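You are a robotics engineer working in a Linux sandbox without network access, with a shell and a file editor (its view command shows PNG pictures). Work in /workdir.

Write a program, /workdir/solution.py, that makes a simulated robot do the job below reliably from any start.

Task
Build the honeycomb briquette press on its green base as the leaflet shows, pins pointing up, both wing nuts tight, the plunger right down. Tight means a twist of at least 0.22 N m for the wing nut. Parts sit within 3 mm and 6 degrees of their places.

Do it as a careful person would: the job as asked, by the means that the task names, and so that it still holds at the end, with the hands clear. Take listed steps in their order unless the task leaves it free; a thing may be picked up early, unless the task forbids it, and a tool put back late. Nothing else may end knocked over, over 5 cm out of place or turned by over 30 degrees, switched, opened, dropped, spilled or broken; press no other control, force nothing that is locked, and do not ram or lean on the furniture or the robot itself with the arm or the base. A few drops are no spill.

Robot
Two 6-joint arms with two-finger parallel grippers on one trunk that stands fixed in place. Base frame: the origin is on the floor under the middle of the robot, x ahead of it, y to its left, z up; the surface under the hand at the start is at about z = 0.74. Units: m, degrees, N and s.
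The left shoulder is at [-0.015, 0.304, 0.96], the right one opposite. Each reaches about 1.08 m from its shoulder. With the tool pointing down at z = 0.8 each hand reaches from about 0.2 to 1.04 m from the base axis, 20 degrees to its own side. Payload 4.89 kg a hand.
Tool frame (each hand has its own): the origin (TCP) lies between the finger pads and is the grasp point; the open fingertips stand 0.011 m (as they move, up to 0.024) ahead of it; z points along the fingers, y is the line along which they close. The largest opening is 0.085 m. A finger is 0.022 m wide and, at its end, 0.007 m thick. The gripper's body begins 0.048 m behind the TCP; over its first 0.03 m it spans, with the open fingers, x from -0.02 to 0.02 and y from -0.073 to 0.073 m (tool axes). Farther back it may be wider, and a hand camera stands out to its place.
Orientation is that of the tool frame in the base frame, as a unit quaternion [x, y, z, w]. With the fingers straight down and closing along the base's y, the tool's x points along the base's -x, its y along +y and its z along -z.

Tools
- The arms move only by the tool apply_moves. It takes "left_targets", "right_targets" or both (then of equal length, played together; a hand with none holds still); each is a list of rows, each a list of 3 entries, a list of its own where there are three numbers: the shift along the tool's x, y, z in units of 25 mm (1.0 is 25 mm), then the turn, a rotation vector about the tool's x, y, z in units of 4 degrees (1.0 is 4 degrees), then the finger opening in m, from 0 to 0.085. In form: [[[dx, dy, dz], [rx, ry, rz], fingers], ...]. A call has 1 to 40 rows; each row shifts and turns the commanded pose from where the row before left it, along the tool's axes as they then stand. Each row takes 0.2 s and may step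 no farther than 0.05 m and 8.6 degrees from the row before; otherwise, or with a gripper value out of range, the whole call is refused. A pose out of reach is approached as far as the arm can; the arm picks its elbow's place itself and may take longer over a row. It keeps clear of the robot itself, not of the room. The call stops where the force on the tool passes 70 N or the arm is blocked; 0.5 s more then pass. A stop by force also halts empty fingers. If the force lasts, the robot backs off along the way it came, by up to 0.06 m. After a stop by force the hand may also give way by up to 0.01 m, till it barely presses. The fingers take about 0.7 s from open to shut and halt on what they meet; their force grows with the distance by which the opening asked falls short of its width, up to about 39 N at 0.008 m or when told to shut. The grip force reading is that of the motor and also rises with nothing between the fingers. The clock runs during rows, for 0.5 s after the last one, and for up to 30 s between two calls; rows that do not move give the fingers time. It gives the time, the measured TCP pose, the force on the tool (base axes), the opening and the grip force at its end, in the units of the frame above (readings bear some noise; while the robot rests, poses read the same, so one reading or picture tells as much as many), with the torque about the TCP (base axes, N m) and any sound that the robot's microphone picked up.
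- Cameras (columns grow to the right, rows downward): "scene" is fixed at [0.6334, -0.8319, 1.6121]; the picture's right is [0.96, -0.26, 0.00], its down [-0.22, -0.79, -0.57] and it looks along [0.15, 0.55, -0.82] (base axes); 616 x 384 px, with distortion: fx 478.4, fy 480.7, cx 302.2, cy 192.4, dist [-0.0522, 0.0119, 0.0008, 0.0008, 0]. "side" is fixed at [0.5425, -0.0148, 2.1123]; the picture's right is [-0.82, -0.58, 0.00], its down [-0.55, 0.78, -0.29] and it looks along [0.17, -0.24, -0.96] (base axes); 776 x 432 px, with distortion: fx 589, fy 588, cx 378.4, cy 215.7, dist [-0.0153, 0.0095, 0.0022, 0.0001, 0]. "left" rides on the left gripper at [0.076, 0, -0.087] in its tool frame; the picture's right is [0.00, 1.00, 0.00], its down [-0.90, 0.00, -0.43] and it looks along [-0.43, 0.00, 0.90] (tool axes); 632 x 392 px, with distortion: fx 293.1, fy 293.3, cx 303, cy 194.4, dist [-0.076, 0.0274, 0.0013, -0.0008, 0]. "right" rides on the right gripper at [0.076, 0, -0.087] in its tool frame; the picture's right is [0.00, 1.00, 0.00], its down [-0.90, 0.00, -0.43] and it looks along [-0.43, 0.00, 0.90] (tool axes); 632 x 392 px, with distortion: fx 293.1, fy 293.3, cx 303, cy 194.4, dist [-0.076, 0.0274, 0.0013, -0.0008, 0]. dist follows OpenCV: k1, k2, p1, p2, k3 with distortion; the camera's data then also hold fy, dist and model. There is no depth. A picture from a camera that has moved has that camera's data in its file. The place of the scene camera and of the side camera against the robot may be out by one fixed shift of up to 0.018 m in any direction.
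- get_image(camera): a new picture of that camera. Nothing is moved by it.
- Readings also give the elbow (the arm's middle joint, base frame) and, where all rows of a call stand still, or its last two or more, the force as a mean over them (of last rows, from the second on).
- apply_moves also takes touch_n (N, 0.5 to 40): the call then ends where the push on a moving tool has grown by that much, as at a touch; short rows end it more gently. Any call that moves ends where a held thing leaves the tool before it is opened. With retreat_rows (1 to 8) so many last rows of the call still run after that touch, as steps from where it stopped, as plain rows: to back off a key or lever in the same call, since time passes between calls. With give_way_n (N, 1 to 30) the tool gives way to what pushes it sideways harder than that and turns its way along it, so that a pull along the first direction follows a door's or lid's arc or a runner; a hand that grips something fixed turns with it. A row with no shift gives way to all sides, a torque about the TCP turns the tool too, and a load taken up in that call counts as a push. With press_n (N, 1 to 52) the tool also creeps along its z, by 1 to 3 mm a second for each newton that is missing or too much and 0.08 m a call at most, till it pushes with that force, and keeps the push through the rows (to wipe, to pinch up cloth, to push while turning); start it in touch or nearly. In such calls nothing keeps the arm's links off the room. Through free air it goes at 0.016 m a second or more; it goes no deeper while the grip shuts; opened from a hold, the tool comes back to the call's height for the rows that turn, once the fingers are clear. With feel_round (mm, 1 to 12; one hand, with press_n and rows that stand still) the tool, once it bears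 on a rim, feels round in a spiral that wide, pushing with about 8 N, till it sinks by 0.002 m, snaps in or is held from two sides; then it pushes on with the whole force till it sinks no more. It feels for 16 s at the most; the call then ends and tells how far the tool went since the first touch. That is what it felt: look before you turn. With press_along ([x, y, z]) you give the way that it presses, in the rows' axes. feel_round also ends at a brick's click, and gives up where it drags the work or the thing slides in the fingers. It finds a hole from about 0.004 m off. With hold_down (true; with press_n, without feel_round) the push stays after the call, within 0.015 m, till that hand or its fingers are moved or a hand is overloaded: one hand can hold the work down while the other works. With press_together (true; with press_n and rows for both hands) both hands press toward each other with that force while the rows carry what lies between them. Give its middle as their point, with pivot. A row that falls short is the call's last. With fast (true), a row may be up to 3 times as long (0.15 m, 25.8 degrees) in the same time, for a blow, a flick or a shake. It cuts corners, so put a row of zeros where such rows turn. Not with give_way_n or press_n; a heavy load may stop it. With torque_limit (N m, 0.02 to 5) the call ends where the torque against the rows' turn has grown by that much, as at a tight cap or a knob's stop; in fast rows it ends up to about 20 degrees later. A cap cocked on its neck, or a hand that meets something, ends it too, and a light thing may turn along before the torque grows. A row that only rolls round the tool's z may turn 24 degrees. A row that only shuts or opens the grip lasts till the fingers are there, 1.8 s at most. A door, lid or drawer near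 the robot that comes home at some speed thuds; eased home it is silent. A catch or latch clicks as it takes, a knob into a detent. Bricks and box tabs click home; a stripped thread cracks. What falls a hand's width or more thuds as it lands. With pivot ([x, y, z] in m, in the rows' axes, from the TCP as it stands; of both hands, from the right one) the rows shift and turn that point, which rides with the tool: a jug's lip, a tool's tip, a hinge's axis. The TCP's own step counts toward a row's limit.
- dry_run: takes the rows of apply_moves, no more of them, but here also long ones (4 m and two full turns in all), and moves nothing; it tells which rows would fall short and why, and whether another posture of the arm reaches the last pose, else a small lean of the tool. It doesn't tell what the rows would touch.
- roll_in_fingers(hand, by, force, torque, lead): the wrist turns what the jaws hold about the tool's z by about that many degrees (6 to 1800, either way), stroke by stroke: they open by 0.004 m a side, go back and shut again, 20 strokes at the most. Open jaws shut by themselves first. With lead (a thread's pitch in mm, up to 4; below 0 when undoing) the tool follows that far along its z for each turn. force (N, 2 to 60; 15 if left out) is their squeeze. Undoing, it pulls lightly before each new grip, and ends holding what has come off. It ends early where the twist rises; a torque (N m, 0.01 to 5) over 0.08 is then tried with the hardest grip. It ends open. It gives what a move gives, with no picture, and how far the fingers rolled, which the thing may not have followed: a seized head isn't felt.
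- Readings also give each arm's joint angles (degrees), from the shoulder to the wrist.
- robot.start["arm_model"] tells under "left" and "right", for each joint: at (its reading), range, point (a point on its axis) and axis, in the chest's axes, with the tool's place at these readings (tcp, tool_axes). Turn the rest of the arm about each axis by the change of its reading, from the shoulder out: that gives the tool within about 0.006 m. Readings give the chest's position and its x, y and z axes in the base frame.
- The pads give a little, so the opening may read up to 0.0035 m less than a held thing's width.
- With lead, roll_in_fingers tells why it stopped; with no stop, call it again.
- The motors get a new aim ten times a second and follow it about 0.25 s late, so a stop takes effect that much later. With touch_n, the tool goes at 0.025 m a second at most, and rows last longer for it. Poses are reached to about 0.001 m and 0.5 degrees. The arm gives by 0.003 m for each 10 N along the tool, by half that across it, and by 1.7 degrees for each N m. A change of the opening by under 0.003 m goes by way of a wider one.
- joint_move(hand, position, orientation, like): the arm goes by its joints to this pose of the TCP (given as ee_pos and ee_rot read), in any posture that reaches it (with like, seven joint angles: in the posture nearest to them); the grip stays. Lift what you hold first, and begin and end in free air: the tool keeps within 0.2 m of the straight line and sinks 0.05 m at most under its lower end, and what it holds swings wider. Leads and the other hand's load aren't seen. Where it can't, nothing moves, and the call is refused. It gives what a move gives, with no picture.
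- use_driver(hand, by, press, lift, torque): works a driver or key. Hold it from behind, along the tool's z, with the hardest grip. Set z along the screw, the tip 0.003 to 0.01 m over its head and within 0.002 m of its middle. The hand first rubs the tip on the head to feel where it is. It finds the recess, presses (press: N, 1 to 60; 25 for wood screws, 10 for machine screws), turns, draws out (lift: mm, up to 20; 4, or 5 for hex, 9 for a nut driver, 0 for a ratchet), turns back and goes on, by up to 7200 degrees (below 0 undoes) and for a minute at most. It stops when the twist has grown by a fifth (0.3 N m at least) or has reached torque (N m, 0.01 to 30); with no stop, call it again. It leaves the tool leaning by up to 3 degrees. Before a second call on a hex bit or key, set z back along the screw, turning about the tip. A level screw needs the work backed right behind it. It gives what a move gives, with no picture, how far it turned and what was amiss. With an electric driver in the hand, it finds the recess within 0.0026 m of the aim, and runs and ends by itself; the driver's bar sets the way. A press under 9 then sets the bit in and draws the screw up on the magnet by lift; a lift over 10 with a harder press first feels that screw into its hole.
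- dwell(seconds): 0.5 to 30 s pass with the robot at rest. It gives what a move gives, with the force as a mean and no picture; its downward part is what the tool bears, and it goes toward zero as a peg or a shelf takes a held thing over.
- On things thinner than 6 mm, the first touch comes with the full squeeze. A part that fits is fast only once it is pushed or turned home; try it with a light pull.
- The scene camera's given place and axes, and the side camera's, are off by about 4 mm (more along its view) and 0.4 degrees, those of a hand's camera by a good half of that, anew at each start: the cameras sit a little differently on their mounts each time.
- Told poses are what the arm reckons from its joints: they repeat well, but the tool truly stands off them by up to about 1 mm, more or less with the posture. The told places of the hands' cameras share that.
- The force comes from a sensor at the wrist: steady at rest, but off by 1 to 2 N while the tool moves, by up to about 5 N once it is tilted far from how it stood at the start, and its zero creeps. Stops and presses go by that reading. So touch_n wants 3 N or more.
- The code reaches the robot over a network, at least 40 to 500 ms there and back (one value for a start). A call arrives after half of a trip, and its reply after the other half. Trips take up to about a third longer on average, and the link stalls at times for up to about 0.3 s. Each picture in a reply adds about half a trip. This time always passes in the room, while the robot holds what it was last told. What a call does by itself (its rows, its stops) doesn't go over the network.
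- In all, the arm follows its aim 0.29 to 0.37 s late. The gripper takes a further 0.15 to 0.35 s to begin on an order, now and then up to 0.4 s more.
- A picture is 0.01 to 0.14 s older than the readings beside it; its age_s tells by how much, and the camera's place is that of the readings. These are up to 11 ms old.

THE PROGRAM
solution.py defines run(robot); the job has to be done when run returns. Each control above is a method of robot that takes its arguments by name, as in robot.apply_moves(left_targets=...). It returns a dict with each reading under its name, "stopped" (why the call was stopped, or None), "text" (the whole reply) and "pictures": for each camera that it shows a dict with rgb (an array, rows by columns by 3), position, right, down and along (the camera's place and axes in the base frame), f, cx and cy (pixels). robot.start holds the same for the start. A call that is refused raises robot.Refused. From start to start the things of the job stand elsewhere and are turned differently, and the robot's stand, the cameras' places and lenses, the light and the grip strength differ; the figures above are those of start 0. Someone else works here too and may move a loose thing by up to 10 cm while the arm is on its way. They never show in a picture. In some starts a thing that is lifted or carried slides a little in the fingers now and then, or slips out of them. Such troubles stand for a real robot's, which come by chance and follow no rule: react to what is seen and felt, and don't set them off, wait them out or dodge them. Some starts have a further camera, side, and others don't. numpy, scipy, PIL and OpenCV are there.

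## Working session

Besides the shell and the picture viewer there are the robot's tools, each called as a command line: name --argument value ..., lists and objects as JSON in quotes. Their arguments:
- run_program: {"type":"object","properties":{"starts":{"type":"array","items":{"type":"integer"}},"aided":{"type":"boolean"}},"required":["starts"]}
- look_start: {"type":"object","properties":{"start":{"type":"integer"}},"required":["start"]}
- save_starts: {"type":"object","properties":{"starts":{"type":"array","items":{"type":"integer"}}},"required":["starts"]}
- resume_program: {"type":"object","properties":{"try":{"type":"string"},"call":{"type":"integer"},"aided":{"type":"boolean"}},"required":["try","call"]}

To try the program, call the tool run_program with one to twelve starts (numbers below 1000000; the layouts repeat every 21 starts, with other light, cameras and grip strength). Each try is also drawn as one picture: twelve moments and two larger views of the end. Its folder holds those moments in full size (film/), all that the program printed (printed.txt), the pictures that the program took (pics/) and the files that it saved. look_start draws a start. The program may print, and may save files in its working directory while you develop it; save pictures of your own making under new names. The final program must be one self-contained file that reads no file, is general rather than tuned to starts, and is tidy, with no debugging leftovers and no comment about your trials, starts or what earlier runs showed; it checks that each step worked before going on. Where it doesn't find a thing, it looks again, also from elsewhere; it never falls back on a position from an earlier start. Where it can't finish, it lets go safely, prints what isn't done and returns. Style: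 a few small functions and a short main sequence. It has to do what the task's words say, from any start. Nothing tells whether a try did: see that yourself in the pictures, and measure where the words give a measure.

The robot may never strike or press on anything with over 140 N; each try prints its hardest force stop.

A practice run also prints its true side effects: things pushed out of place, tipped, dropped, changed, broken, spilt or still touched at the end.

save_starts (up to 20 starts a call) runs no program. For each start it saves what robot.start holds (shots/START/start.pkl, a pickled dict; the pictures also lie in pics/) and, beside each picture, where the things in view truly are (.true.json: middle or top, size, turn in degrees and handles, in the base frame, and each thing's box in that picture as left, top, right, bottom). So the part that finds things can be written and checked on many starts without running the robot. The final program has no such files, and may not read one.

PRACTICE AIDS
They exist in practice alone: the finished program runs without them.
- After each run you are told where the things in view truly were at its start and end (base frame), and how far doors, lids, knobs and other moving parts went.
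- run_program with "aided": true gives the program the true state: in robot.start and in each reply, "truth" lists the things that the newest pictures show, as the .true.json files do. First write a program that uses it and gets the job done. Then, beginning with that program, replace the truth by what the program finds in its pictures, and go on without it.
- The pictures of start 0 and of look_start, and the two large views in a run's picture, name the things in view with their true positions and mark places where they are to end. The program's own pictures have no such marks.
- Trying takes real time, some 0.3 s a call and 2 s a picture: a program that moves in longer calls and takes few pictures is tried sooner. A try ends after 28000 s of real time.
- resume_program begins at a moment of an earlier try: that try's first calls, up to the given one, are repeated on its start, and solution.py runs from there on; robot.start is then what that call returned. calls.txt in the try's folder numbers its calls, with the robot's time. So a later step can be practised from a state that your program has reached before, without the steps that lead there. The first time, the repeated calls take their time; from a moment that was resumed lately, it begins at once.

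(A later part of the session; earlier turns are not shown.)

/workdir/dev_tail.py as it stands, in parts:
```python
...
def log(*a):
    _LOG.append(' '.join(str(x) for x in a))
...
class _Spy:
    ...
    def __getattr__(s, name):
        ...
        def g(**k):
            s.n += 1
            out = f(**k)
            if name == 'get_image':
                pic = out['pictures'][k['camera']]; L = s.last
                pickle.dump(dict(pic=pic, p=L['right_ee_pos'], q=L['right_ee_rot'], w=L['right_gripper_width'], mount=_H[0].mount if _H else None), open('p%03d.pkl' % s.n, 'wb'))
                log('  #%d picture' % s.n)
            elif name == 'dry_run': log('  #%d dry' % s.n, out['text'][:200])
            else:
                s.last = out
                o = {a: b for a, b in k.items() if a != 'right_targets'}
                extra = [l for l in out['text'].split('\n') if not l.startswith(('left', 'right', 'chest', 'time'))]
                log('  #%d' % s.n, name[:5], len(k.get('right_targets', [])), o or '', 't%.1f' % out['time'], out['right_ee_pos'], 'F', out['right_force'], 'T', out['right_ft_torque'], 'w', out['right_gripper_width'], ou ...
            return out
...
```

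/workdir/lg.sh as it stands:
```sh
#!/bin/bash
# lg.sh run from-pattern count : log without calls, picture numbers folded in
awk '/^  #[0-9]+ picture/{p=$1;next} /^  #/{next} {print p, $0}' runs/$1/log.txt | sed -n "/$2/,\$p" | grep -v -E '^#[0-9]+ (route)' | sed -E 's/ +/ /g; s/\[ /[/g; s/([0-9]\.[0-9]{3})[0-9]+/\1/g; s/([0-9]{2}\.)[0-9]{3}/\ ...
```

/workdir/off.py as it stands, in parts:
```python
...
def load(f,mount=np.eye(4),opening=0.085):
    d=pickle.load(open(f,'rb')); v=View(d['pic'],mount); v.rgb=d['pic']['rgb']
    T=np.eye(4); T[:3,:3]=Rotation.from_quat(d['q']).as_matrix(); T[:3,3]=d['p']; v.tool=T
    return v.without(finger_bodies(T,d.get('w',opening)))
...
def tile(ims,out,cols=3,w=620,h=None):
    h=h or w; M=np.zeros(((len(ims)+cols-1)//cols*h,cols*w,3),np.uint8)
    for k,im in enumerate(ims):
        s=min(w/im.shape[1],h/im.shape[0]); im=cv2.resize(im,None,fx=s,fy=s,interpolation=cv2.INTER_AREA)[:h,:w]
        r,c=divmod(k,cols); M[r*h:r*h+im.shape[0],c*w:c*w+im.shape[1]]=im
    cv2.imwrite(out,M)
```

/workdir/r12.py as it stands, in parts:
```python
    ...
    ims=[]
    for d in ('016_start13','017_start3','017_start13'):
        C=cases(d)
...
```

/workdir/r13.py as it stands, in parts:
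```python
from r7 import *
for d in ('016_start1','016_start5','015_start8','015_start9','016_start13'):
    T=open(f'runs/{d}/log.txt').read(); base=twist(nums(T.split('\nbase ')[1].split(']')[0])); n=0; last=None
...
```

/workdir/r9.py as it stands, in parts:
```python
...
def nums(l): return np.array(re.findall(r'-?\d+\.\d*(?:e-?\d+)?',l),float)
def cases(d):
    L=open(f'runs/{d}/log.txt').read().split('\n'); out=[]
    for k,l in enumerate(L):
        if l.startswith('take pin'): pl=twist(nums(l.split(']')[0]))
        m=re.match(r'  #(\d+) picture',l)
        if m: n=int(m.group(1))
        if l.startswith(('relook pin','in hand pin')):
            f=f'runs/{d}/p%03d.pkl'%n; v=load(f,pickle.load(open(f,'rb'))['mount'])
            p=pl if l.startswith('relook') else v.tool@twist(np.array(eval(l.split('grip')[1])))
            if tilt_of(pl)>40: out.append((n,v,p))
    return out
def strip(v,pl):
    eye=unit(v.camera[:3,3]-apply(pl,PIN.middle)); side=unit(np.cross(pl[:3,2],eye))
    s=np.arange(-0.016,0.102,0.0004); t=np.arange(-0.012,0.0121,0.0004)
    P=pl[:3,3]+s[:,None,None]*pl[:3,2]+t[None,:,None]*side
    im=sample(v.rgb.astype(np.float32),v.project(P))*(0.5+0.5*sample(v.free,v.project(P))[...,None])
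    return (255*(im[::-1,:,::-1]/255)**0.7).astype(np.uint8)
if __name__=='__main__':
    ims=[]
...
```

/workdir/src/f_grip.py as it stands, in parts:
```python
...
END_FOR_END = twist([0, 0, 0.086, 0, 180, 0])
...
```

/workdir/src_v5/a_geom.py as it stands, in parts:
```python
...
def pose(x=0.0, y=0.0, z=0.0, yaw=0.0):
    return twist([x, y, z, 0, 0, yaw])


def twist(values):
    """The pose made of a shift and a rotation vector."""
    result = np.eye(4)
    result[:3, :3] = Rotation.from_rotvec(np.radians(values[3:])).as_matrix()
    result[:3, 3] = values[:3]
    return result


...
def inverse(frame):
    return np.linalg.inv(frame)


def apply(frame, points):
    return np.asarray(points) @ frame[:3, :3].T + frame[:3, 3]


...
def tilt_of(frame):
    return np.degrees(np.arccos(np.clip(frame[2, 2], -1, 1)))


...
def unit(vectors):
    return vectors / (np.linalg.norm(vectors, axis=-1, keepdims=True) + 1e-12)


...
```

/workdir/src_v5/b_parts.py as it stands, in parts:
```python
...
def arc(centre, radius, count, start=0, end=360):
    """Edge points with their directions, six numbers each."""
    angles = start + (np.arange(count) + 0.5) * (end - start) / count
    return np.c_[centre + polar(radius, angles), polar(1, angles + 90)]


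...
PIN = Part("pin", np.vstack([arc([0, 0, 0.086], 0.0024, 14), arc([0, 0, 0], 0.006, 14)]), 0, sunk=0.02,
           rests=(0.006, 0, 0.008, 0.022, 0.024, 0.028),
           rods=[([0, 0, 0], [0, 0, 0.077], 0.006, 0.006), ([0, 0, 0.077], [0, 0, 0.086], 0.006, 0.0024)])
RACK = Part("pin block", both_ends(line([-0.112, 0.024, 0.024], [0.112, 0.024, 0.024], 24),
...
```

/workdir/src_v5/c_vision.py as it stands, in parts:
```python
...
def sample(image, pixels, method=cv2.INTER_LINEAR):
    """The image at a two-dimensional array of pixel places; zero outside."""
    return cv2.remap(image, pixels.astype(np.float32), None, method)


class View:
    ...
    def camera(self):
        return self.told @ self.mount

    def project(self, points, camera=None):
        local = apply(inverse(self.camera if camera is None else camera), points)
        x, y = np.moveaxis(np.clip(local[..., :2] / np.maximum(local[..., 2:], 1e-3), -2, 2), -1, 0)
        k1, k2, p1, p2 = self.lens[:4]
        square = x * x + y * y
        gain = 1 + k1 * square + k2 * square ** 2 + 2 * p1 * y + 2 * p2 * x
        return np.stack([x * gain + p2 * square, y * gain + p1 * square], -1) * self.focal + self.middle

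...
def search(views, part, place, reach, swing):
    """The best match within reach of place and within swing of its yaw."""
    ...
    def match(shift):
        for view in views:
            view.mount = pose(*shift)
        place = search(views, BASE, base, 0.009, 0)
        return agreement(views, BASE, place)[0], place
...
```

run_program --starts '[2,3,13,4]'

```text
start 2: the program ran to its end; ended at 1585 s after 709 calls; force stops 0; side effects: none; picture: runs/018_start2/film.png
truly, at the start (base frame, m): lifting plate middle [0.872, -0.166, 0.757], turned -48.0 degrees; core pin middle [0.724, -0.183, 0.789], turned -102.0 degrees; core pin middle [0.717, -0.214, 0.789], turned -102.0 degrees; core pin middle [0.711, -0.246, 0.789], turned -102.0 degrees; core pin middle [0.704, -0.277, 0.789], turned -102.0 degrees; core pin middle [0.697, -0.308, 0.789], turned -102.0 degrees; core pin middle [0.69, -0.34, 0.789], turned -102.0 degrees; core pin middle [0.683, -0.371, 0.789], turned -102.0 degrees; red press barrel middle [0.607, -0.458, 0.775], turned -50.0 degrees; yellow filling collar middle [1.015, -0.328, 0.757], turned 43.0 degrees; black plunger middle [0.712, -0.594, 0.811], turned 133.0 degrees; wing nut middle [0.89, -0.43, 0.752], turned -132.0 degrees; wing nut middle [0.937, -0.442, 0.752], turned -107.0 degrees; yellow guard plate middle [0.545, -0.608, 0.781], turned -135.0 degrees; white geared roller middle [0.472, -0.57, 0.769], turned 135.0 degrees; red geared roller middle [0.409, -0.523, 0.769], turned -45.0 degrees
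truly, at the end (base frame, m): lifting plate middle [0.813, -0.375, 0.765], turned 45.0 degrees; core pin middle [0.786, -0.367, 0.791], turned 23.0 degrees; core pin middle [0.806, -0.348, 0.791], turned 165.0 degrees; core pin middle [0.813, -0.374, 0.791], turned 17.0 degrees; core pin middle [0.793, -0.394, 0.791], turned 164.0 degrees; core pin middle [0.833, -0.355, 0.791], turned -47.0 degrees; core pin middle [0.84, -0.382, 0.791], turned 165.0 degrees; core pin middle [0.821, -0.402, 0.791], turned -30.0 degrees; red press barrel middle [0.607, -0.458, 0.775], turned -50.0 degrees; yellow filling collar middle [1.015, -0.328, 0.757], turned 43.0 degrees; black plunger middle [0.709, -0.595, 0.811], turned 134.0 degrees; wing nut middle [0.89, -0.43, 0.752], turned -132.0 degrees; wing nut middle [0.937, -0.442, 0.752], turned -107.0 degrees; pin block middle [0.704, -0.277, 0.752], turned -102.0 degrees; plate rest middle [0.868, -0.16, 0.747], turned -132.0 degrees; press leaflet middle [1.037, -0.616, 0.873], turned -136.0 degrees
pin: dropped on purpose
pin: the fingers did not find its end
pin: the fingers did not find its end
pin: it is no longer there
pin: it slipped out of the fingers
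pin: it slipped out of the fingers
pin: dropped on purpose
pin: dropped on purpose
pin: dropped on purpose
Stopped: end of experiment. Not fitted: barrel, wing nuts, collar, plunger.

start 3: the program ran to its end; ended at 1863 s after 771 calls; force stops 0; side effects: none; picture: runs/018_start3/film.png
truly, at the start (base frame, m): lifting plate middle [0.889, -0.197, 0.757], turned -44.0 degrees; core pin middle [0.742, -0.182, 0.789], turned -129.0 degrees; core pin middle [0.722, -0.207, 0.789], turned -129.0 degrees; core pin middle [0.702, -0.232, 0.789], turned -129.0 degrees; core pin middle [0.681, -0.257, 0.789], turned -129.0 degrees; core pin middle [0.661, -0.282, 0.789], turned -129.0 degrees; core pin middle [0.641, -0.307, 0.789], turned -129.0 degrees; core pin middle [0.621, -0.331, 0.789], turned -129.0 degrees; red press barrel middle [0.628, -0.49, 0.775], turned -57.0 degrees; yellow filling collar middle [1.019, -0.331, 0.757], turned -134.0 degrees; black plunger middle [0.793, -0.61, 0.811], turned 23.0 degrees; wing nut middle [0.899, -0.498, 0.752], turned -18.0 degrees; wing nut middle [0.883, -0.427, 0.752], turned -127.0 degrees; red geared roller middle [0.409, -0.523, 0.769], turned -45.0 degrees; white geared roller middle [0.472, -0.57, 0.769], turned 135.0 degrees; roller cradle middle [0.441, -0.546, 0.746], turned -135.0 degrees
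truly, at the end (base frame, m): lifting plate middle [0.813, -0.374, 0.765], turned 45.0 degrees; core pin middle [0.786, -0.368, 0.791], turned 53.0 degrees; core pin middle [0.813, -0.374, 0.791], turned 19.0 degrees; core pin middle [0.833, -0.354, 0.791], turned -12.0 degrees; core pin middle [0.84, -0.382, 0.791], turned -180.0 degrees; core pin middle [0.821, -0.401, 0.791], turned 106.0 degrees; core pin middle [0.794, -0.394, 0.791], turned -14.0 degrees; core pin middle [0.806, -0.348, 0.791], turned 89.0 degrees; red press barrel middle [0.628, -0.49, 0.775], turned -57.0 degrees; yellow filling collar middle [1.02, -0.326, 0.757], turned -134.0 degrees; black plunger middle [0.793, -0.61, 0.811], turned 23.0 degrees; wing nut middle [0.899, -0.498, 0.752], turned -18.0 degrees; wing nut middle [0.883, -0.427, 0.752], turned -127.0 degrees; pin block middle [0.682, -0.257, 0.752], turned -129.0 degrees; plate rest middle [0.889, -0.197, 0.747], turned -134.0 degrees; press leaflet middle [1.046, -0.607, 0.873], turned -135.0 degrees
pin: dropped on purpose
pin: the fingers did not find its end
pin: the fingers did not close on it properly
pin: the fingers did not close on it properly
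pin: the fingers did not find its end
pin: dropped on purpose
pin: dropped on purpose
pin: dropped on purpose
Stopped: end of experiment. Not fitted: barrel, wing nuts, collar, plunger.

start 13: the program ran to its end; ended at 1421 s after 594 calls; force stops 0; side effects: none; picture: runs/018_start13/film.png
truly, at the start (base frame, m): lifting plate middle [0.867, -0.166, 0.757], turned -43.0 degrees; core pin middle [0.785, -0.233, 0.789], turned -155.0 degrees; core pin middle [0.756, -0.247, 0.789], turned -155.0 degrees; core pin middle [0.727, -0.261, 0.789], turned -155.0 degrees; core pin middle [0.698, -0.274, 0.789], turned -155.0 degrees; core pin middle [0.669, -0.288, 0.789], turned -155.0 degrees; core pin middle [0.64, -0.302, 0.789], turned -155.0 degrees; core pin middle [0.612, -0.315, 0.789], turned -155.0 degrees; red press barrel middle [0.588, -0.46, 0.775], turned -52.0 degrees; yellow filling collar middle [1.008, -0.302, 0.757], turned 122.0 degrees; black plunger middle [0.776, -0.625, 0.811], turned -97.0 degrees; wing nut middle [0.969, -0.488, 0.752], turned -90.0 degrees; wing nut middle [0.94, -0.408, 0.752], turned 156.0 degrees; white geared roller middle [0.472, -0.57, 0.769], turned 135.0 degrees; red geared roller middle [0.409, -0.523, 0.769], turned -45.0 degrees; yellow guard plate middle [0.545, -0.608, 0.781], turned -135.0 degrees
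truly, at the end (base frame, m): lifting plate middle [0.814, -0.374, 0.765], turned 45.0 degrees; core pin middle [0.833, -0.354, 0.791], turned 131.0 degrees; core pin middle [0.84, -0.381, 0.791], turned 168.0 degrees; core pin middle [0.82, -0.401, 0.791], turned 93.0 degrees; core pin middle [0.793, -0.394, 0.791], turned 164.0 degrees; core pin middle [0.813, -0.375, 0.791], turned -74.0 degrees; core pin middle [0.806, -0.347, 0.791], turned 167.0 degrees; core pin middle [0.786, -0.367, 0.791], turned -40.0 degrees; red press barrel middle [0.588, -0.46, 0.775], turned -52.0 degrees; yellow filling collar middle [1.06, -0.357, 0.757], turned 121.0 degrees; black plunger middle [0.776, -0.625, 0.811], turned -97.0 degrees; wing nut middle [0.969, -0.488, 0.752], turned -90.0 degrees; wing nut middle [0.94, -0.408, 0.752], turned 156.0 degrees; pin block middle [0.698, -0.273, 0.752], turned -154.0 degrees; plate rest middle [0.867, -0.166, 0.747], turned -133.0 degrees; press leaflet middle [1.046, -0.607, 0.873], turned -135.0 degrees
pin: dropped on purpose
pin: dropped on purpose
pin: it slipped out of the fingers
pin: dropped on purpose
pin: dropped on purpose
Stopped: end of experiment. Not fitted: barrel, wing nuts, collar, plunger.

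start 4: the program ran to its end; ended at 5541 s after 1840 calls; force stops 0; side effects: none; picture: runs/018_start4/film.png
truly, at the start (base frame, m): lifting plate middle [0.887, -0.198, 0.757], turned -40.0 degrees; core pin middle [0.767, -0.219, 0.789], turned -138.0 degrees; core pin middle [0.743, -0.24, 0.789], turned -138.0 degrees; core pin middle [0.72, -0.262, 0.789], turned -138.0 degrees; core pin middle [0.696, -0.283, 0.789], turned -138.0 degrees; core pin middle [0.672, -0.304, 0.789], turned -138.0 degrees; core pin middle [0.648, -0.326, 0.789], turned -138.0 degrees; core pin middle [0.624, -0.347, 0.789], turned -138.0 degrees; red press barrel middle [0.602, -0.477, 0.775], turned -48.0 degrees; yellow filling collar middle [1.014, -0.342, 0.757], turned 46.0 degrees; black plunger middle [0.785, -0.557, 0.811], turned -138.0 degrees; wing nut middle [0.932, -0.445, 0.752], turned -22.0 degrees; wing nut middle [0.863, -0.487, 0.752], turned -68.0 degrees; yellow guard plate middle [0.545, -0.608, 0.781], turned -135.0 degrees; yellow guard plate middle [0.58, -0.643, 0.781], turned -135.0 degrees; white geared roller middle [0.472, -0.57, 0.769], turned 135.0 degrees
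truly, at the end (base frame, m): lifting plate middle [0.814, -0.375, 0.765], turned 45.0 degrees; core pin middle [0.794, -0.394, 0.791], turned 121.0 degrees; core pin middle [0.833, -0.354, 0.791], turned -16.0 degrees; core pin middle [0.84, -0.382, 0.791], turned 120.0 degrees; core pin middle [0.821, -0.401, 0.791], turned 104.0 degrees; core pin middle [0.813, -0.377, 0.791], turned -15.0 degrees; core pin middle [0.806, -0.348, 0.791], turned -15.0 degrees; core pin middle [0.787, -0.368, 0.791], turned -88.0 degrees; red press barrel middle [0.603, -0.478, 0.775], turned -48.0 degrees; yellow filling collar middle [1.014, -0.342, 0.757], turned 46.0 degrees; black plunger middle [0.774, -0.551, 0.811], turned -126.0 degrees; wing nut middle [0.932, -0.445, 0.752], turned -22.0 degrees; wing nut middle [0.862, -0.486, 0.752], turned -69.0 degrees; press leaflet middle [1.055, -0.647, 0.873], turned -135.0 degrees; plate rest middle [0.887, -0.199, 0.747], turned -130.0 degrees; pin block middle [0.696, -0.283, 0.752], turned -138.0 degrees
pin: dropped on purpose
pin: dropped on purpose
pin: dropped on purpose
pin: it slipped out of the fingers
pin: dropped on purpose
pin: the fingers met something
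pin: the fingers met something
pin: the fingers met something
pin: it is no longer there
pin: the fingers did not close on it properly
pin: it is no longer there
pin: the fingers did not close on it properly
pin: it is no longer there
pin: the fingers did not close on it properly
pin: it is no longer there
pin: it is no longer there
pin: it is no longer there
pin: the fingers did not close on it properly
Stopped: the hand did not get to its goal. Not fitted: pins, barrel, wing nuts, collar, plunger.
```

```bash
cd /workdir; grep -h '^pinch' runs/018_start*/log.txt | sed -E 's/ +/ /g; s/0\.0//g' | cut -c1-110; grep -h '^press' runs/018_start*/log.txt | cut -c1-60; ./lg.sh 018_start4 'DROPPED' 400 170 | grep -v -E ' (easiest|in hand|lowered|relook|free seat)' | tail -n +22 | head -60
```

```text
pinch 1.0 [116 116 116 116 116 0. ] [ 0.7202 -0.3327 0.7461 30.6364 -86.1642 30.6364]
pinch 1.0 [116 116 116 0. ] [ 0.8246 -0.4985 0.7461 18.7722 -88.5708 18.7722]
pinch -1.0 [116 116 0. ] [ 0.8137 -0.5236 0.7461 6.8472 -89.8106 6.8472]
pinch 1.0 [116 116 116 0. ] [ 0.8664 -0.4104 0.7733 -53.472 -77.5502 -53.8542]
pinch -1.0 [116 116 116 116 116 116 0. ] [ 0.8671 -0.4845 0.7461 18.6812 -88.5847 18.6812]
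pinch 1.0 [116 116 116 116 116 0. ] [ 0.8331 -0.3847 0.7734 -14.097 -89.9959 -13.9028]
pinch 1.0 [116 116 116 0. ] [ 0.9505 -0.4831 0.7454 21.1306 -88.1869 21.1306]
pinch 1.0 [0.] [ 0.9543 -0.494 0.7454 9.1891 -89.6587 9.1891]
pinch -1.0 [116 116 116 116 0. ] [ 0.857 -0.5014 0.7447 8.3682 -89.9698 8.3314]
pinch 1.0 [116 116 116 116 116 116 116 116 116 116] [ 0.951 -0.4841 0.7454 19.9054 -88.3921 19.9054]
pinch 1.0 [116 116 116 116 116 0. ] [ 0.9297 -0.4975 0.744 18.4801 -87.0201 18.9951]
pinch 1.0 [116 116 116 0. ] [ 0.9406 -0.482 0.7454 6.858 -89.81 6.858 ]
pinch -1.0 [116 116 0. ] [ 0.8617 -0.5568 0.7454 -28.5883 -86.6653 -28.5883]
pinch -1.0 [116 116 116 116 116 116 0. ] [ 0.9085 -0.5674 0.7472 -19.79 -90.5811 -19.0643]
pinch 1.0 [117 117 117 0. ] [ 0.9013 -0.4067 0.745 101.7254 -34.6771 108.5645]
pinch 1.0 [0.] [ 0.99 -0.4045 0.7458 29.2892 -86.4979 29.2892]
pinch 1.0 [117 117 117 117 117 117 0. ] [ 0.9715 -0.5 0.7458 -53.0668 -78.1941 -53.0668]
pinch 1.0 [117 117 117 0. ] [ 0.9459 -0.3582 0.7447 81.7173 -57.4643 84.8254]
pinch 1.0 [117 117 117 0. ] [ 0.9397 -0.3281 0.7458 81.9414 -60.2895 81.7542]
pinch -1.0 [117 117 117 117 117 0. ] [ 0.9388 -0.37 0.7449 85.9453 -56.1828 86.5683]
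pinch 1.0 [117 117 117 0. ] [ 0.9894 -0.4037 0.7458 30.3012 -86.2487 30.3012]
pinch -1.0 [117 0. ] [ 0.8634 -0.556 0.7458 -28.364 -86.7179 -28.364 ]
pinch -1.0 [117 117 117 117 0. ] [ 0.8972 -0.546 0.7458 -16.6046 -88.8829 -16.6046]
pinch -1.0 [0.] [ 0.9528 -0.3958 0.7458 42.0425 -82.6962 42.0425]
pinch 1.0 [117 117 117 117 0. ] [ 0.9896 -0.404 0.7458 29.9594 -86.3339 29.9594]
pinch -1.0 [117 117 117 117 117 0. ] [ 0.8632 -0.5563 0.7458 -28.7062 -86.6374 -28.7062]
pinch 1.0 [115 115 115 0. ] [ 0.8333 -0.3643 0.7739 75.2781 -63.7408 76.8227]
pinch 1.0 [115 115 115 115 115 115 0. ] [ 0.9416 -0.3837 0.7463 38.0167 -84.0538 38.0167]
pinch 1.0 [115 115 113 0. ] [ 0.9848 -0.47 0.7463 3.037 -89.9628 3.037 ]
pinch 1.0 [12 115 115 0. ] [ 0.8491 -0.6051 0.7453 -92.9561 -46.1135 -97.6029]
pinch 1.0 [115 115 115 115 115 0. ] [ 0.9845 -0.4669 0.7463 6.2536 -89.842 6.2536]
pinch -1.0 [115 115 115 115 115 0. ] [ 0.8937 -0.559 0.7463 -74.2917 -65.9094 -74.2917]
pinch 1.0 [115 115 115 115 115 115 0. ] [ 0.6667 -0.4748 0.7463 -74.6986 -65.6213 -74.6986]
pinch 1.0 [115 115 115 0. ] [ 0.6557 -0.4436 0.7463 -85.2981 -57.3081 -85.2981]
pinch 1.0 [115 115 115 115 115 115 0. ] [ 0.7126 -0.3258 0.7463 41.3401 -82.9438 41.3401]
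pinch 1.0 [115 115 0. ] [ 0.9845 -0.4668 0.7463 6.4218 -89.8334 6.4218]
pinch 1.0 [115 115 115 115 115 115 0. ] [ 0.7124 -0.3256 0.7463 41.6378 -82.8394 41.6378]
pinch 1.0 [115 115 115 0. ] [ 0.9844 -0.4665 0.7463 6.7256 -89.8173 6.7256]
pinch -1.0 [115 115 0. ] [ 0.6604 -0.396 0.7463 -94.9952 -48.1502 -94.9952]
pinch 1.0 [115 115 115 115 115 0. ] [ 0.9844 -0.4662 0.7463 7.0293 -89.8004 7.0293]
pinch -1.0 [115 115 115 115 115 0. ] [ 0.8945 -0.559 0.7463 -73.5721 -66.4134 -73.5721]
press lifting plate -0.1 [-0.8  0.3  1.3]
press lifting plate -0.1 [-0.7  0.4  1.1]
press lifting plate 0.0 [0.8 0.5 0.6]
press lifting plate -0.1 [0.7 1.2 2. ]
press lifting plate -0.1 [-0.2  0.2  0.8]
press lifting plate -0.1 [0.2 0.3 0.6]
press lifting plate -0.3 [-0.2  0.3  1.3]
press lifting plate 0.0 [ 0.6 -0.3  0.7]
#217 DROPPED pin 0.397 [0.780 -0.310 0.784 -0.003 0.067 9.894]
#217 TROUBLE pin dropped on purpose
#217 LOST pin [0.780 -0.310 0.784 -0.003 0.067 9.894]
#239 spot pin [0.25 0.24 0.22 0.22] 0.73 [0.719 -0.345 0.744 -84. -52. -90.] tilt 86 -> [0.719 -0.345 0.744 -84. -52. -90.]
#239 take pin [0.719 -0.345 0.744 -84. -52. -90.] margin 0.002 lean 4 way [-0.005 0. 0.024 127. 0. 127.]
#254 placed pin [0.455] [0.6 0.3 -0.1 | -0.3 -1.7 -0.0]
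#254 pinch 1.0 [0.011 0.011 0.011 0.011 0.011 0.011 0. ] [0.941 -0.383 0.746 38. -84. 38.]
#254 take pin [0.885 -0.447 0.746 -98. -44. -98.] margin 0.009 lean 0 way [-0.005 0. 0.074 127. 0. 127.]
#296 placed pin [0.756] [-0.5 0.4 -1.3 | 0.0 -0.1 0.1]
#296 pinch 1.0 [0.011 0.011 0.011 0. ] [0.984 -0.47 0.746 3.037 -89. 3.037 ]
#296 take pin [0.908 -0.475 0.746 -125. -4.230 -125.] margin 0.000 lean 0 way [-0.005 0. 0.057 127. 0. 127.]
#329 placed pin [0.104] [0.6 0.5 1.2 | 0.6 1.0 -0.0]
#345 spot pin [0.36 0.31 0.29 0.28] 0.49 [0.858 -0.500 0.780 -144. -20. -89.] tilt 117 -> [0.858 -0.500 0.780 -144. -20. -89.]
#345 take pin [0.858 -0.500 0.780 -144. -20. -89.] margin 0.006 lean 3 way [0.000 0. 0.018 0. 120. 0. ]
#345 TROUBLE pin it slipped out of the fingers
#345 LOST pin [0.858 -0.501 0.861 -144. -20. -89.]
#371 spot pin [0.35 0.33 0.32 0.25] 0.7 [0.849 -0.605 0.745 -92. -46. -97.] tilt 87 -> [0.849 -0.605 0.745 -92. -46. -97.]
#371 pinch 1.0 [0.012 0.011 0.011 0. ] [0.849 -0.605 0.745 -92. -46. -97.]
#371 take pin [0.895 -0.544 0.749 42. -85. 40.] margin 0.012 lean 3 way [-0.005 0. 0.008 127. 0. 127.]
#404 placed pin [0.590] [-1.4 -1.0 -0.5 | 0.1 1.6 -0.0]
#404 pinch 1.0 [0.011 0.011 0.011 0.011 0.011 0. ] [0.984 -0.466 0.746 6.253 -89. 6.253]
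#404 take pin [0.902 -0.478 0.746 -123.15 -8.572 -123.15 ] margin 0.004 lean 0 way [-0.005 0. 0.008 127. 0. 127.]
#443 placed pin [0.611] [-0.8 0.3 0.0 | 0.4 -0.2 -0.1]
#443 pinch -1.0 [0.011 0.011 0.011 0.011 0.011 0. ] [0.893 -0.559 0.746 -74. -65. -74.]
#443 take pin [0.894 -0.555 0.746 -74. -65. -74.] margin -0.000 lean 30 way [0.000 0. 0.068 0. 60. 0. ]
#483 placed pin [0.721] [-1.3 -0.6 0.5 | 0.2 -0.1 0.0]
#483 take pin [0.715 -0.502 0.740 0. 0. -44.] margin 0.015 lean 0 way [0. 0. 0.061 0. 0. 0. ]
#500 placed pin [0.695] [1.1 0.5 -0.0 | 0.3 -0.9 0.0]
#500 take pin [0.648 -0.326 0.746 -0. -0. -137.] margin 0.014 lean 0 way [0. 0. 0.061 0. 0. 0. ]
#517 placed pin [0.387] [0.3 0.0 0.1 | 0.1 -0.4 -0.1]
#517 take pin [0.624 -0.347 0.746 0. 0. 131.] margin 0.015 lean 0 way [0. 0. 0.061 0. 0. 0. ]
#522 DROPPED pin 0.918 [0.786 -0.366 0.784 -0.144 0.059 -74.]
#522 TROUBLE pin dropped on purpose
#522 LOST pin [0.786 -0.366 0.784 -0.144 0.059 -74.]
#544 spot pin [0.38 0.37 0.37 0.34] 0.53 [0.844 -0.369 0.781 -6.510 -95. -5.883] tilt 96 -> [0.844 -0.369 0.781 -6.510 -95. -5.883]
#544 take pin [0.844 -0.369 0.781 -6.510 -95. -5.883] margin 0.000 lean 51 way [0.002 0. 0.068 0. 45. 0. ]
#559 placed pin [0.361] [-2.5 1.1 -0.2 | 0.6 1.2 -0.0]
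#559 take pin [0.713 -0.452 0.746 -41. -83. -41.] margin 0.003 lean 45 way [0.002 0. 0.052 68. 0. 166.]
#575 placed pin [0.602] [0.0 1.1 -0.5 | 1.0 -0.6 -0.0]
#575 pinch 1.0 [0.011 0.011 0.011 0.011 0.011 0.011 0. ] [0.666 -0.474 0.746 -74. -65. -74.]
#575 take pin [0.677 -0.39 0.746 63. -72. 63.] margin 0.003 lean 0 way [-0.005 0. 0.024 127. 0. 127.]
#617 placed pin [0.581] [-0.8 -0.1 0.7 | 0.4 -1.4 -0.0]
#617 pinch 1.0 [0.011 0.011 0.011 0. ] [0.655 -0.443 0.746 -85. -57. -85.]
#617 take pin [0.684 -0.372 0.746 52. -78. 52.] margin 0.007 lean 0 way [-0.005 0. 0.041 127. 0. 127.]
#650 placed pin [0.342] [-0.7 0.1 -0.5 | -0.1 -0.6 0.1]
#650 pinch 1.0 [0.011 0.011 0.011 0.011 0.011 0.011 0. ] [0.712 -0.325 0.746 41. -82. 41.]
#650 take pin [0.661 -0.394 0.746 -95. -47. -95.] margin 0.007 lean 0 way [-0.005 0. 0.008 0. 90. 0. ]
#692 placed pin [0.729] [-2.2 -0.4 -1.1 | 0.2 0.8 0.0]
#692 pinch 1.0 [0.011 0.011 0. ] [0.984 -0.466 0.746 6.421 -89. 6.421]
#692 take pin [0.911 -0.477 0.746 -123. -8.795 -123. ] margin 0.001 lean 0 way [-0.005 0. 0.057 127. 0. 127.]
#722 placed pin [0.404] [0.7 0.3 -0.1 | 1.0 0.3 0.1]
#722 pinch 1.0 [0.011 0.011 0.011 0.011 0.011 0.011 0. ] [0.712 -0.325 0.746 41. -82. 41.]
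#722 take pin [0.661 -0.394 0.746 -95. -47. -95.] margin 0.007 lean 0 way [-0.005 0. 0.008 0. 90. 0. ]
#764 placed pin [0.736] [-2.0 -0.6 -0.3 | 0.3 0.5 0.0]
#764 pinch 1.0 [0.011 0.011 0.011 0. ] [0.984 -0.466 0.746 6.725 -89. 6.725]
#764 take pin [0.908 -0.477 0.746 -122. -9.197 -122.] margin 0.001 lean 30 way [0.000 0. 0.018 0. 120. 0. ]
#797 placed pin [0.576] [-0.5 -0.4 0.3 | 0.2 0.6 -0.0]
#797 pinch -1.0 [0.011 0.011 0. ] [0.660 -0.396 0.746 -94. -48. -94.]
#797 take pin [0.667 -0.385 0.746 -94. -48. -94.] margin 0.005 lean 0 way [-0.005 0. 0.008 0. 90. 0. ]
#827 placed pin [0.679] [0.5 -0.5 0.3 | -0.4 -0.7 -0.0]
```

```bash
cd /workdir && cat > r14.py <<'E'
from r9 import *
def laid(d):
    out=[]
    for l in open(f'runs/{d}/log.txt').read().split('\n'):
        m=re.match(r'  #(\d+) picture',l)
        if m: n=int(m.group(1))
        if l.startswith('easiest pin'): pl=twist(nums(l.split(']')[0]))
        if l.startswith('placed pin') and tilt_of(pl)>40:
            f=f'runs/{d}/p%03d.pkl'%n; out.append((d[9:]+':%d'%n,load(f,pickle.load(open(f,'rb'))['mount']),pl))
    return out
def allcases(): return [c for s in (2,3,13,4) for c in laid(f'018_start{s}')]
if __name__=='__main__':
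    ims=[]
    for k,(n,v,pl) in enumerate(allcases()):
        im=strip(v,pl).copy(); cv2.putText(im,str(k),(2,150),0,0.45,(0,255,255),1); ims.append(im)
    print(len(ims)); tile(ims,'v/a.png',20,80,380)
E
OMP_NUM_THREADS=1 python3 r14.py
```

```text
32
```

View /workdir/v/a.png

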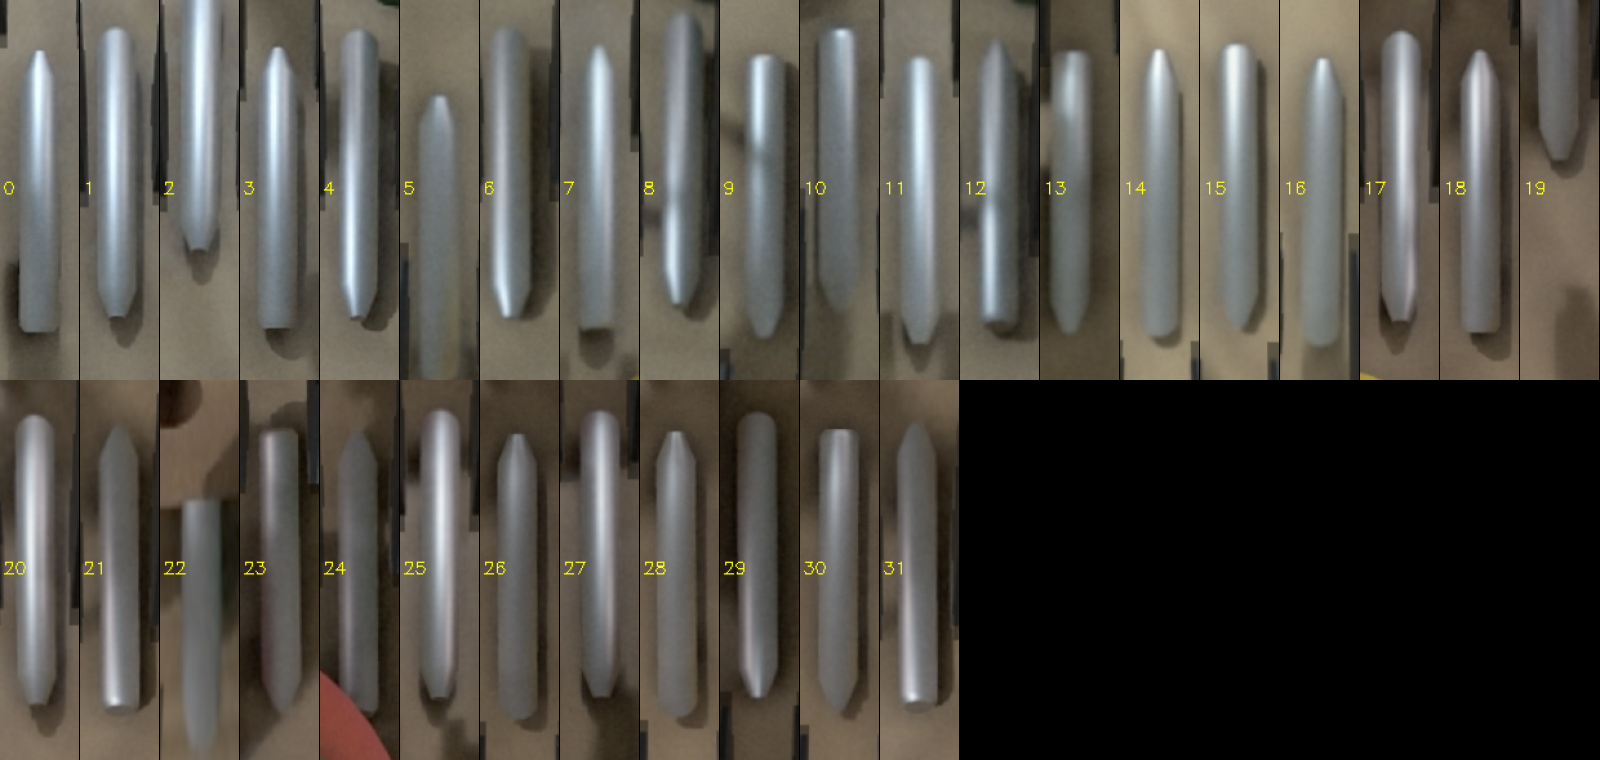

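```bash
cd /workdir && sed -i 's/\[0, 0, 0.077\]/[0, 0, 0.076]/g' src/b_parts.py && cat > r15.py <<'E'
from r14 import *
A={0,3,5,7,12,14,16,18,21,24,26,28,31}
C=[(n,v,pl,k in A) for k,(n,v,pl) in enumerate(allcases())]
B={('017_start3',n) for n in (86,91,144,156,161)}|{('017_start13',n) for n in (131,155,227)}
for d in ('016_start13','017_start3','017_start13'):
    L=open(f'runs/{d}/log.txt').read()
    for n,v,pl in cases(d)[:(22 if d=='017_start3' else 5)]:
        if re.search(r'#%d picture\nrelook'%n,L): C.append((d[9:]+'/%d'%n,v,pl,(d,n) not in B))
STEP=0.0005
def strips(v,pl):
    side=unit(np.cross(pl[:3,2],v.camera[:3,3]-apply(pl,PIN.middle)))
    cells=pl[:3,3]+np.arange(-0.06,0.1461,STEP)[:,None,None]*pl[:3,2]+np.arange(-0.015,0.0151,STEP)[:,None]*side
    px=v.project(cells); return px
s,t=np.meshgrid(np.arange(-0.008,0.0941,STEP),np.arange(-0.009,0.0091,STEP),indexing='ij')
half=np.interp(s,[0,0.076,0.086],[0.006,0.006,0.0024]); inside=((abs(t)<half)&(s>0)&(s<0.086)).astype(np.float32)
def score(v,pl,mode):
    px=strips(v,pl); free=sample(v.free,px)
    g=-sample(v.tint,px).sum(2); lo,hi=np.percentile(g[free>0.5],[35,90]); g=(np.clip((g-lo)/(hi-lo),*mode['clip'])-mode['clip'][0])/np.ptp(mode['clip'])
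    lum=np.log(sample(v.light,px)+0.003)
    def grain(im,eps):
        im=im.reshape(*im.shape[:2],-1); a,b=(cv2.Sobel(im,cv2.CV_32F,*o,scale=1/8).reshape(im.shape) for o in ((1,0),(0,1)))
        return np.dstack([(a*a-b*b).sum(2),(2*a*b).sum(2)])/((a*a+b*b).sum(2)[...,None]+eps)
    G=grain(lum,mode['eps'])*free[...,None]
    T=grain(cv2.GaussianBlur(inside,(0,0),0.8),0.05); ends=(abs(s-0.043)>mode['ends'])
    T=T*np.where(ends,1,mode['mid'])[...,None]; T[...,0]-=mode['ghost']*((abs(abs(t)-0.006)<0.0008)&((s>0.080)&(s<0.088)|(s<-0.002)))
    K=(cv2.GaussianBlur(inside,(0,0),1)-cv2.GaussianBlur(inside,(0,0),mode['wide']))*np.where(ends,1,mode['mid'])
    out=[]
    for flip in (1,-1):
        Gf=(G[::flip]*[1,flip]).astype(np.float32); gf=np.ascontiguousarray(g[::flip]).astype(np.float32)
        e=cv2.matchTemplate(Gf,T.astype(np.float32),cv2.TM_CCORR)/np.abs(T).sum()
        c=cv2.matchTemplate(gf,K.astype(np.float32),cv2.TM_CCORR)/K.clip(0).sum()
        out.append((mode['we']*e+mode['wc']*c).max())
    return out
base=dict(clip=(0.1,0.7),eps=0.004,ends=0.026,mid=0.2,ghost=1.0,wide=3,we=1,wc=1)
if __name__=='__main__':
  for ch in [{},dict(we=0),dict(wc=0),dict(wc=0,ghost=0),dict(wc=0,ghost=2),dict(wc=0,eps=0.012),dict(wc=0,eps=0.0012),dict(we=0,clip=(0.1,0.4)),dict(we=0,clip=(0.3,0.9)),dict(we=0,wide=2),dict(we=0,wide=5),dict(mid=0.05),dict(mid=0.5)]:
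    m={**base,**ch}; R=np.array([np.subtract(*score(v,pl,m))*(1 if ok else -1) for n,v,pl,ok in C])
    print(ch,'wrong',[k for k in np.where(R<0)[0].tolist()],'mean %.3f sd %.3f z %.2f'%(R.mean(),R.std(),R.mean()/R.std()),len(R))
E
OMP_NUM_THREADS=1 python3 r15.py
```

```text
{} wrong [33, 36, 37, 43] mean 0.122 sd 0.093 z 1.31 51
{'we': 0} wrong [36, 37, 41, 42, 43, 46, 48, 49] mean 0.052 sd 0.047 z 1.10 51
{'wc': 0} wrong [25, 27, 32, 33, 37, 50] mean 0.063 sd 0.048 z 1.32 51
{'wc': 0, 'ghost': 0} wrong [25, 32, 36, 37] mean 0.080 sd 0.055 z 1.44 51
{'wc': 0, 'ghost': 2} wrong [1, 11, 16, 19, 25, 27, 32, 33, 50] mean 0.043 sd 0.040 z 1.07 51
{'wc': 0, 'eps': 0.012} wrong [11, 25, 32, 33, 37, 50] mean 0.062 sd 0.045 z 1.39 51
{'wc': 0, 'eps': 0.0012} wrong [25, 27, 32, 33, 37, 50] mean 0.060 sd 0.052 z 1.16 51
{'we': 0, 'clip': (0.1, 0.4)} wrong [2, 33, 36, 37, 41, 43, 49] mean 0.049 sd 0.052 z 0.95 51
{'we': 0, 'clip': (0.3, 0.9)} wrong [35, 36, 41, 42, 44] mean 0.055 sd 0.043 z 1.28 51
{'we': 0, 'wide': 2} wrong [36, 37, 41, 42, 43, 46, 48, 49] mean 0.053 sd 0.046 z 1.15 51
{'we': 0, 'wide': 5} wrong [36, 37, 41, 42, 48, 49] mean 0.047 sd 0.041 z 1.15 51
{'mid': 0.05} wrong [33, 36, 37, 43] mean 0.139 sd 0.105 z 1.33 51
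{'mid': 0.5} wrong [2, 33, 36, 37, 43] mean 0.098 sd 0.077 z 1.27 51
```

```bash
cd /workdir && cat > r16.py <<'E'
from r15 import *
ims=[]
def best(v,pl,m):
    mid=pose(*apply(pl,PIN.middle))
    return np.max([score(v,mid@pose(yaw=t)@inverse(mid)@pl,m) for t in (-4,-2,0,2,4)],axis=0)
for k,(n,v,pl,ok) in enumerate(C):
    if k<32: continue
    im=strip(v,pl if ok else pl@END_FOR_END).copy(); cv2.putText(im,str(k),(2,150),0,0.45,(0,255,255),1); ims.append(im)
tile(ims,'v/a.png',20,80,380)
for ch in [dict(),dict(ghost=0),dict(ghost=0,clip=(0.3,0.9)),dict(ghost=0.5,clip=(0.2,0.9),wide=4)]:
    m={**base,**ch}; R=np.array([np.subtract(*best(v,pl,m))*(1 if ok else -1) for n,v,pl,ok in C]); print(ch,(R*100).round().astype(int),R.mean()/R.std())
E
OMP_NUM_THREADS=1 python3 r16.py
```

```text
{} [24  4  1 28 10 14  6 14 14 25 18  6 31 20 15 13  5  7 24 18 10 22 15 24 19  6 18  8 19 14 24 22  3 -9  0 -7 -9 11 17 18 15  4  4  8  7 13  6  8  9 20 13] 1.3680656702886285
{'ghost': 0} [25  7  1 26 15 15  5 21 12 28 22  9 30 25 14 17 11 10 24 21 10 29 17 27 13  5 20 14 19 10 28 27  2 -6  1  0 -5 10 20 20 19  5  3  5  8 17  1  3 10 15 10] 1.4509665710111839
{'ghost': 0, 'clip': (0.3, 0.9)} [23  5 -1 26 13 18 12 19 10 26 22  9 27 28 14 13 13 10 28 19  8 31 14 21 16  1 17  8 16 12 25 29  1 -5 -3 -5 -7 11 24 20 23  5  3 -1  7 18  5  9  8 13 17] 1.3596053895926103
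{'ghost': 0.5, 'clip': (0.2, 0.9), 'wide': 4} [22  3  0 27 12 17  8 16 13 24 20  6 31 26 17 13  9  9 28 16  8 28 15 25 18  4 20  6 17 14 26 27  1 -7 -4 -6 -5 11 21 18 19  4  4  3  7 15  5  6  9 17 15] 1.3532039461745031
```

View /workdir/v/a.png

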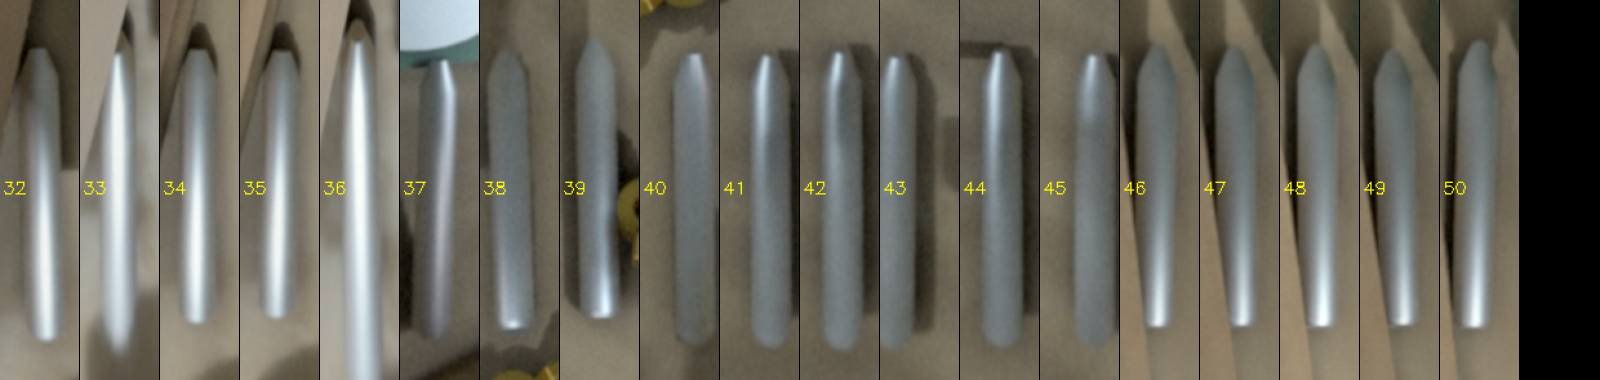

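```bash
cd /workdir && cat > r17.py <<'E'
from r15 import *
def grain_of(logs, floor):
    across, down = (cv2.Sobel(logs, cv2.CV_32F, *order, scale=1 / 8).reshape(*logs.shape[:2], -1) for order in ((1, 0), (0, 1)))
    doubled = np.dstack([(across ** 2 - down ** 2).sum(2), (2 * across * down).sum(2)])
    return doubled / ((across ** 2 + down ** 2).sum(2)[..., None] + floor)
HULL=np.vstack([arc([0,0,z],r,24)[:,:3] for z,r in ((0,0.006),(0.076,0.006),(0.086,0.0024))])
def end_match(views, place, m):
    along, across = np.arange(-0.06, 0.1461, 0.0005), np.arange(-0.017, 0.0171, 0.0005)
    cells = place[:3, 3] + along[:, None, None] * place[:3, 2] + across[:, None] * unit(np.cross(place[:3, 2], [0, 0, 1]))
    weight = np.where(abs(along - 0.043) > m['ends'], 1, m['mid'])[:, None, None]
    total = 0
    for view in views:
        pixels = view.project(cells)
        grey = -sample(view.tint, pixels).sum(2)
        grey = np.interp(grey, np.percentile(grey, m['pc']), [0, 1])
        seen = np.dstack([grain_of(np.log(sample(view.light, pixels) + 0.003), m['eps']), grey]) * sample(view.free, pixels)[..., None]
        shape = cv2.fillConvexPoly(0 * view.free, cv2.convexHull((16 * view.project(apply(place, HULL))).astype(np.int32)), 1, shift=4)
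        shape = cv2.GaussianBlur(sample(shape, pixels), (0, 0), 0.8)
        model = (np.dstack([grain_of(shape, 0.05), m['wc'] * (shape - cv2.GaussianBlur(shape, (0, 0), 3))]) * weight)[100:-100, 13:-13]
        total = total + cv2.matchTemplate(seen.astype(np.float32), model.astype(np.float32), cv2.TM_CCORR) / (abs(model).sum()+1e-9)
    row, column = np.unravel_index(total.argmax(), total.shape)
    return total.max() / len(views), pose(*cells[row, column] - cells[100, 13]) @ place
def both(views,pl,m,T=(-4,-2,0,2,4)):
    mid=pose(*apply(pl,PIN.middle))
    return [max((end_match(views,mid@pose(yaw=t)@inverse(mid)@pl@e,m) for t in T),key=lambda r:r[0]) for e in (np.eye(4),END_FOR_END)]
base=dict(ends=0.026,mid=0.2,pc=(50,88),eps=0.004,wc=2)
if __name__=='__main__':
  for ch in [{},dict(wc=0),dict(wc=1),dict(wc=4),dict(pc=(65,90)),dict(pc=(70,82)),dict(eps=0.012),dict(mid=0.05),dict(ends=0.031)]:
    m={**base,**ch}; S=np.array([[r[0] for r in both([v],pl,m)][::1 if ok else -1] for n,v,pl,ok in C]); R=S[:,0]-S[:,1]
    print(ch,np.where(R<0)[0],'%.3f %.2f'%(R.mean(),R.mean()/R.std()),'score %.2f min %.2f'%(S[:,0].mean(),S[:,0].min()))
    if not ch: print((R*100).round().astype(int))
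E
OMP_NUM_THREADS=1 python3 r17.py
```

```text
{} [ 2  4 36 43] 0.047 1.54 score 0.39 min 0.25
[12  2 -2  9  0  8  1  5  0  8  6  4  5 11  5  5  4  3 10  4  2  8  1  7  5  2  7  1  7  8  7  7  3  3  1  3 -1  1  6  8  6  5  8  0  6  3  4  5  5  2  7]
{'wc': 0} [ 4  6 15 17 22 43] 0.071 1.32 score 0.62 min 0.46
{'wc': 1} [ 2  4 36 43] 0.055 1.49 score 0.45 min 0.31
{'wc': 4} [ 2  4 36] 0.039 1.51 score 0.34 min 0.19
{'pc': (65, 90)} [ 2  4  8 36 43] 0.039 1.22 score 0.38 min 0.21
{'pc': (70, 82)} [ 4  6  8 15 27 30 36 43] 0.039 1.14 score 0.39 min 0.20
{'eps': 0.012} [ 2  4 36] 0.046 1.54 score 0.37 min 0.23
{'mid': 0.05} [ 2  4 22 36] 0.054 1.54 score 0.38 min 0.23
{'ends': 0.031} [ 2  4 36 43] 0.053 1.52 score 0.38 min 0.23
```

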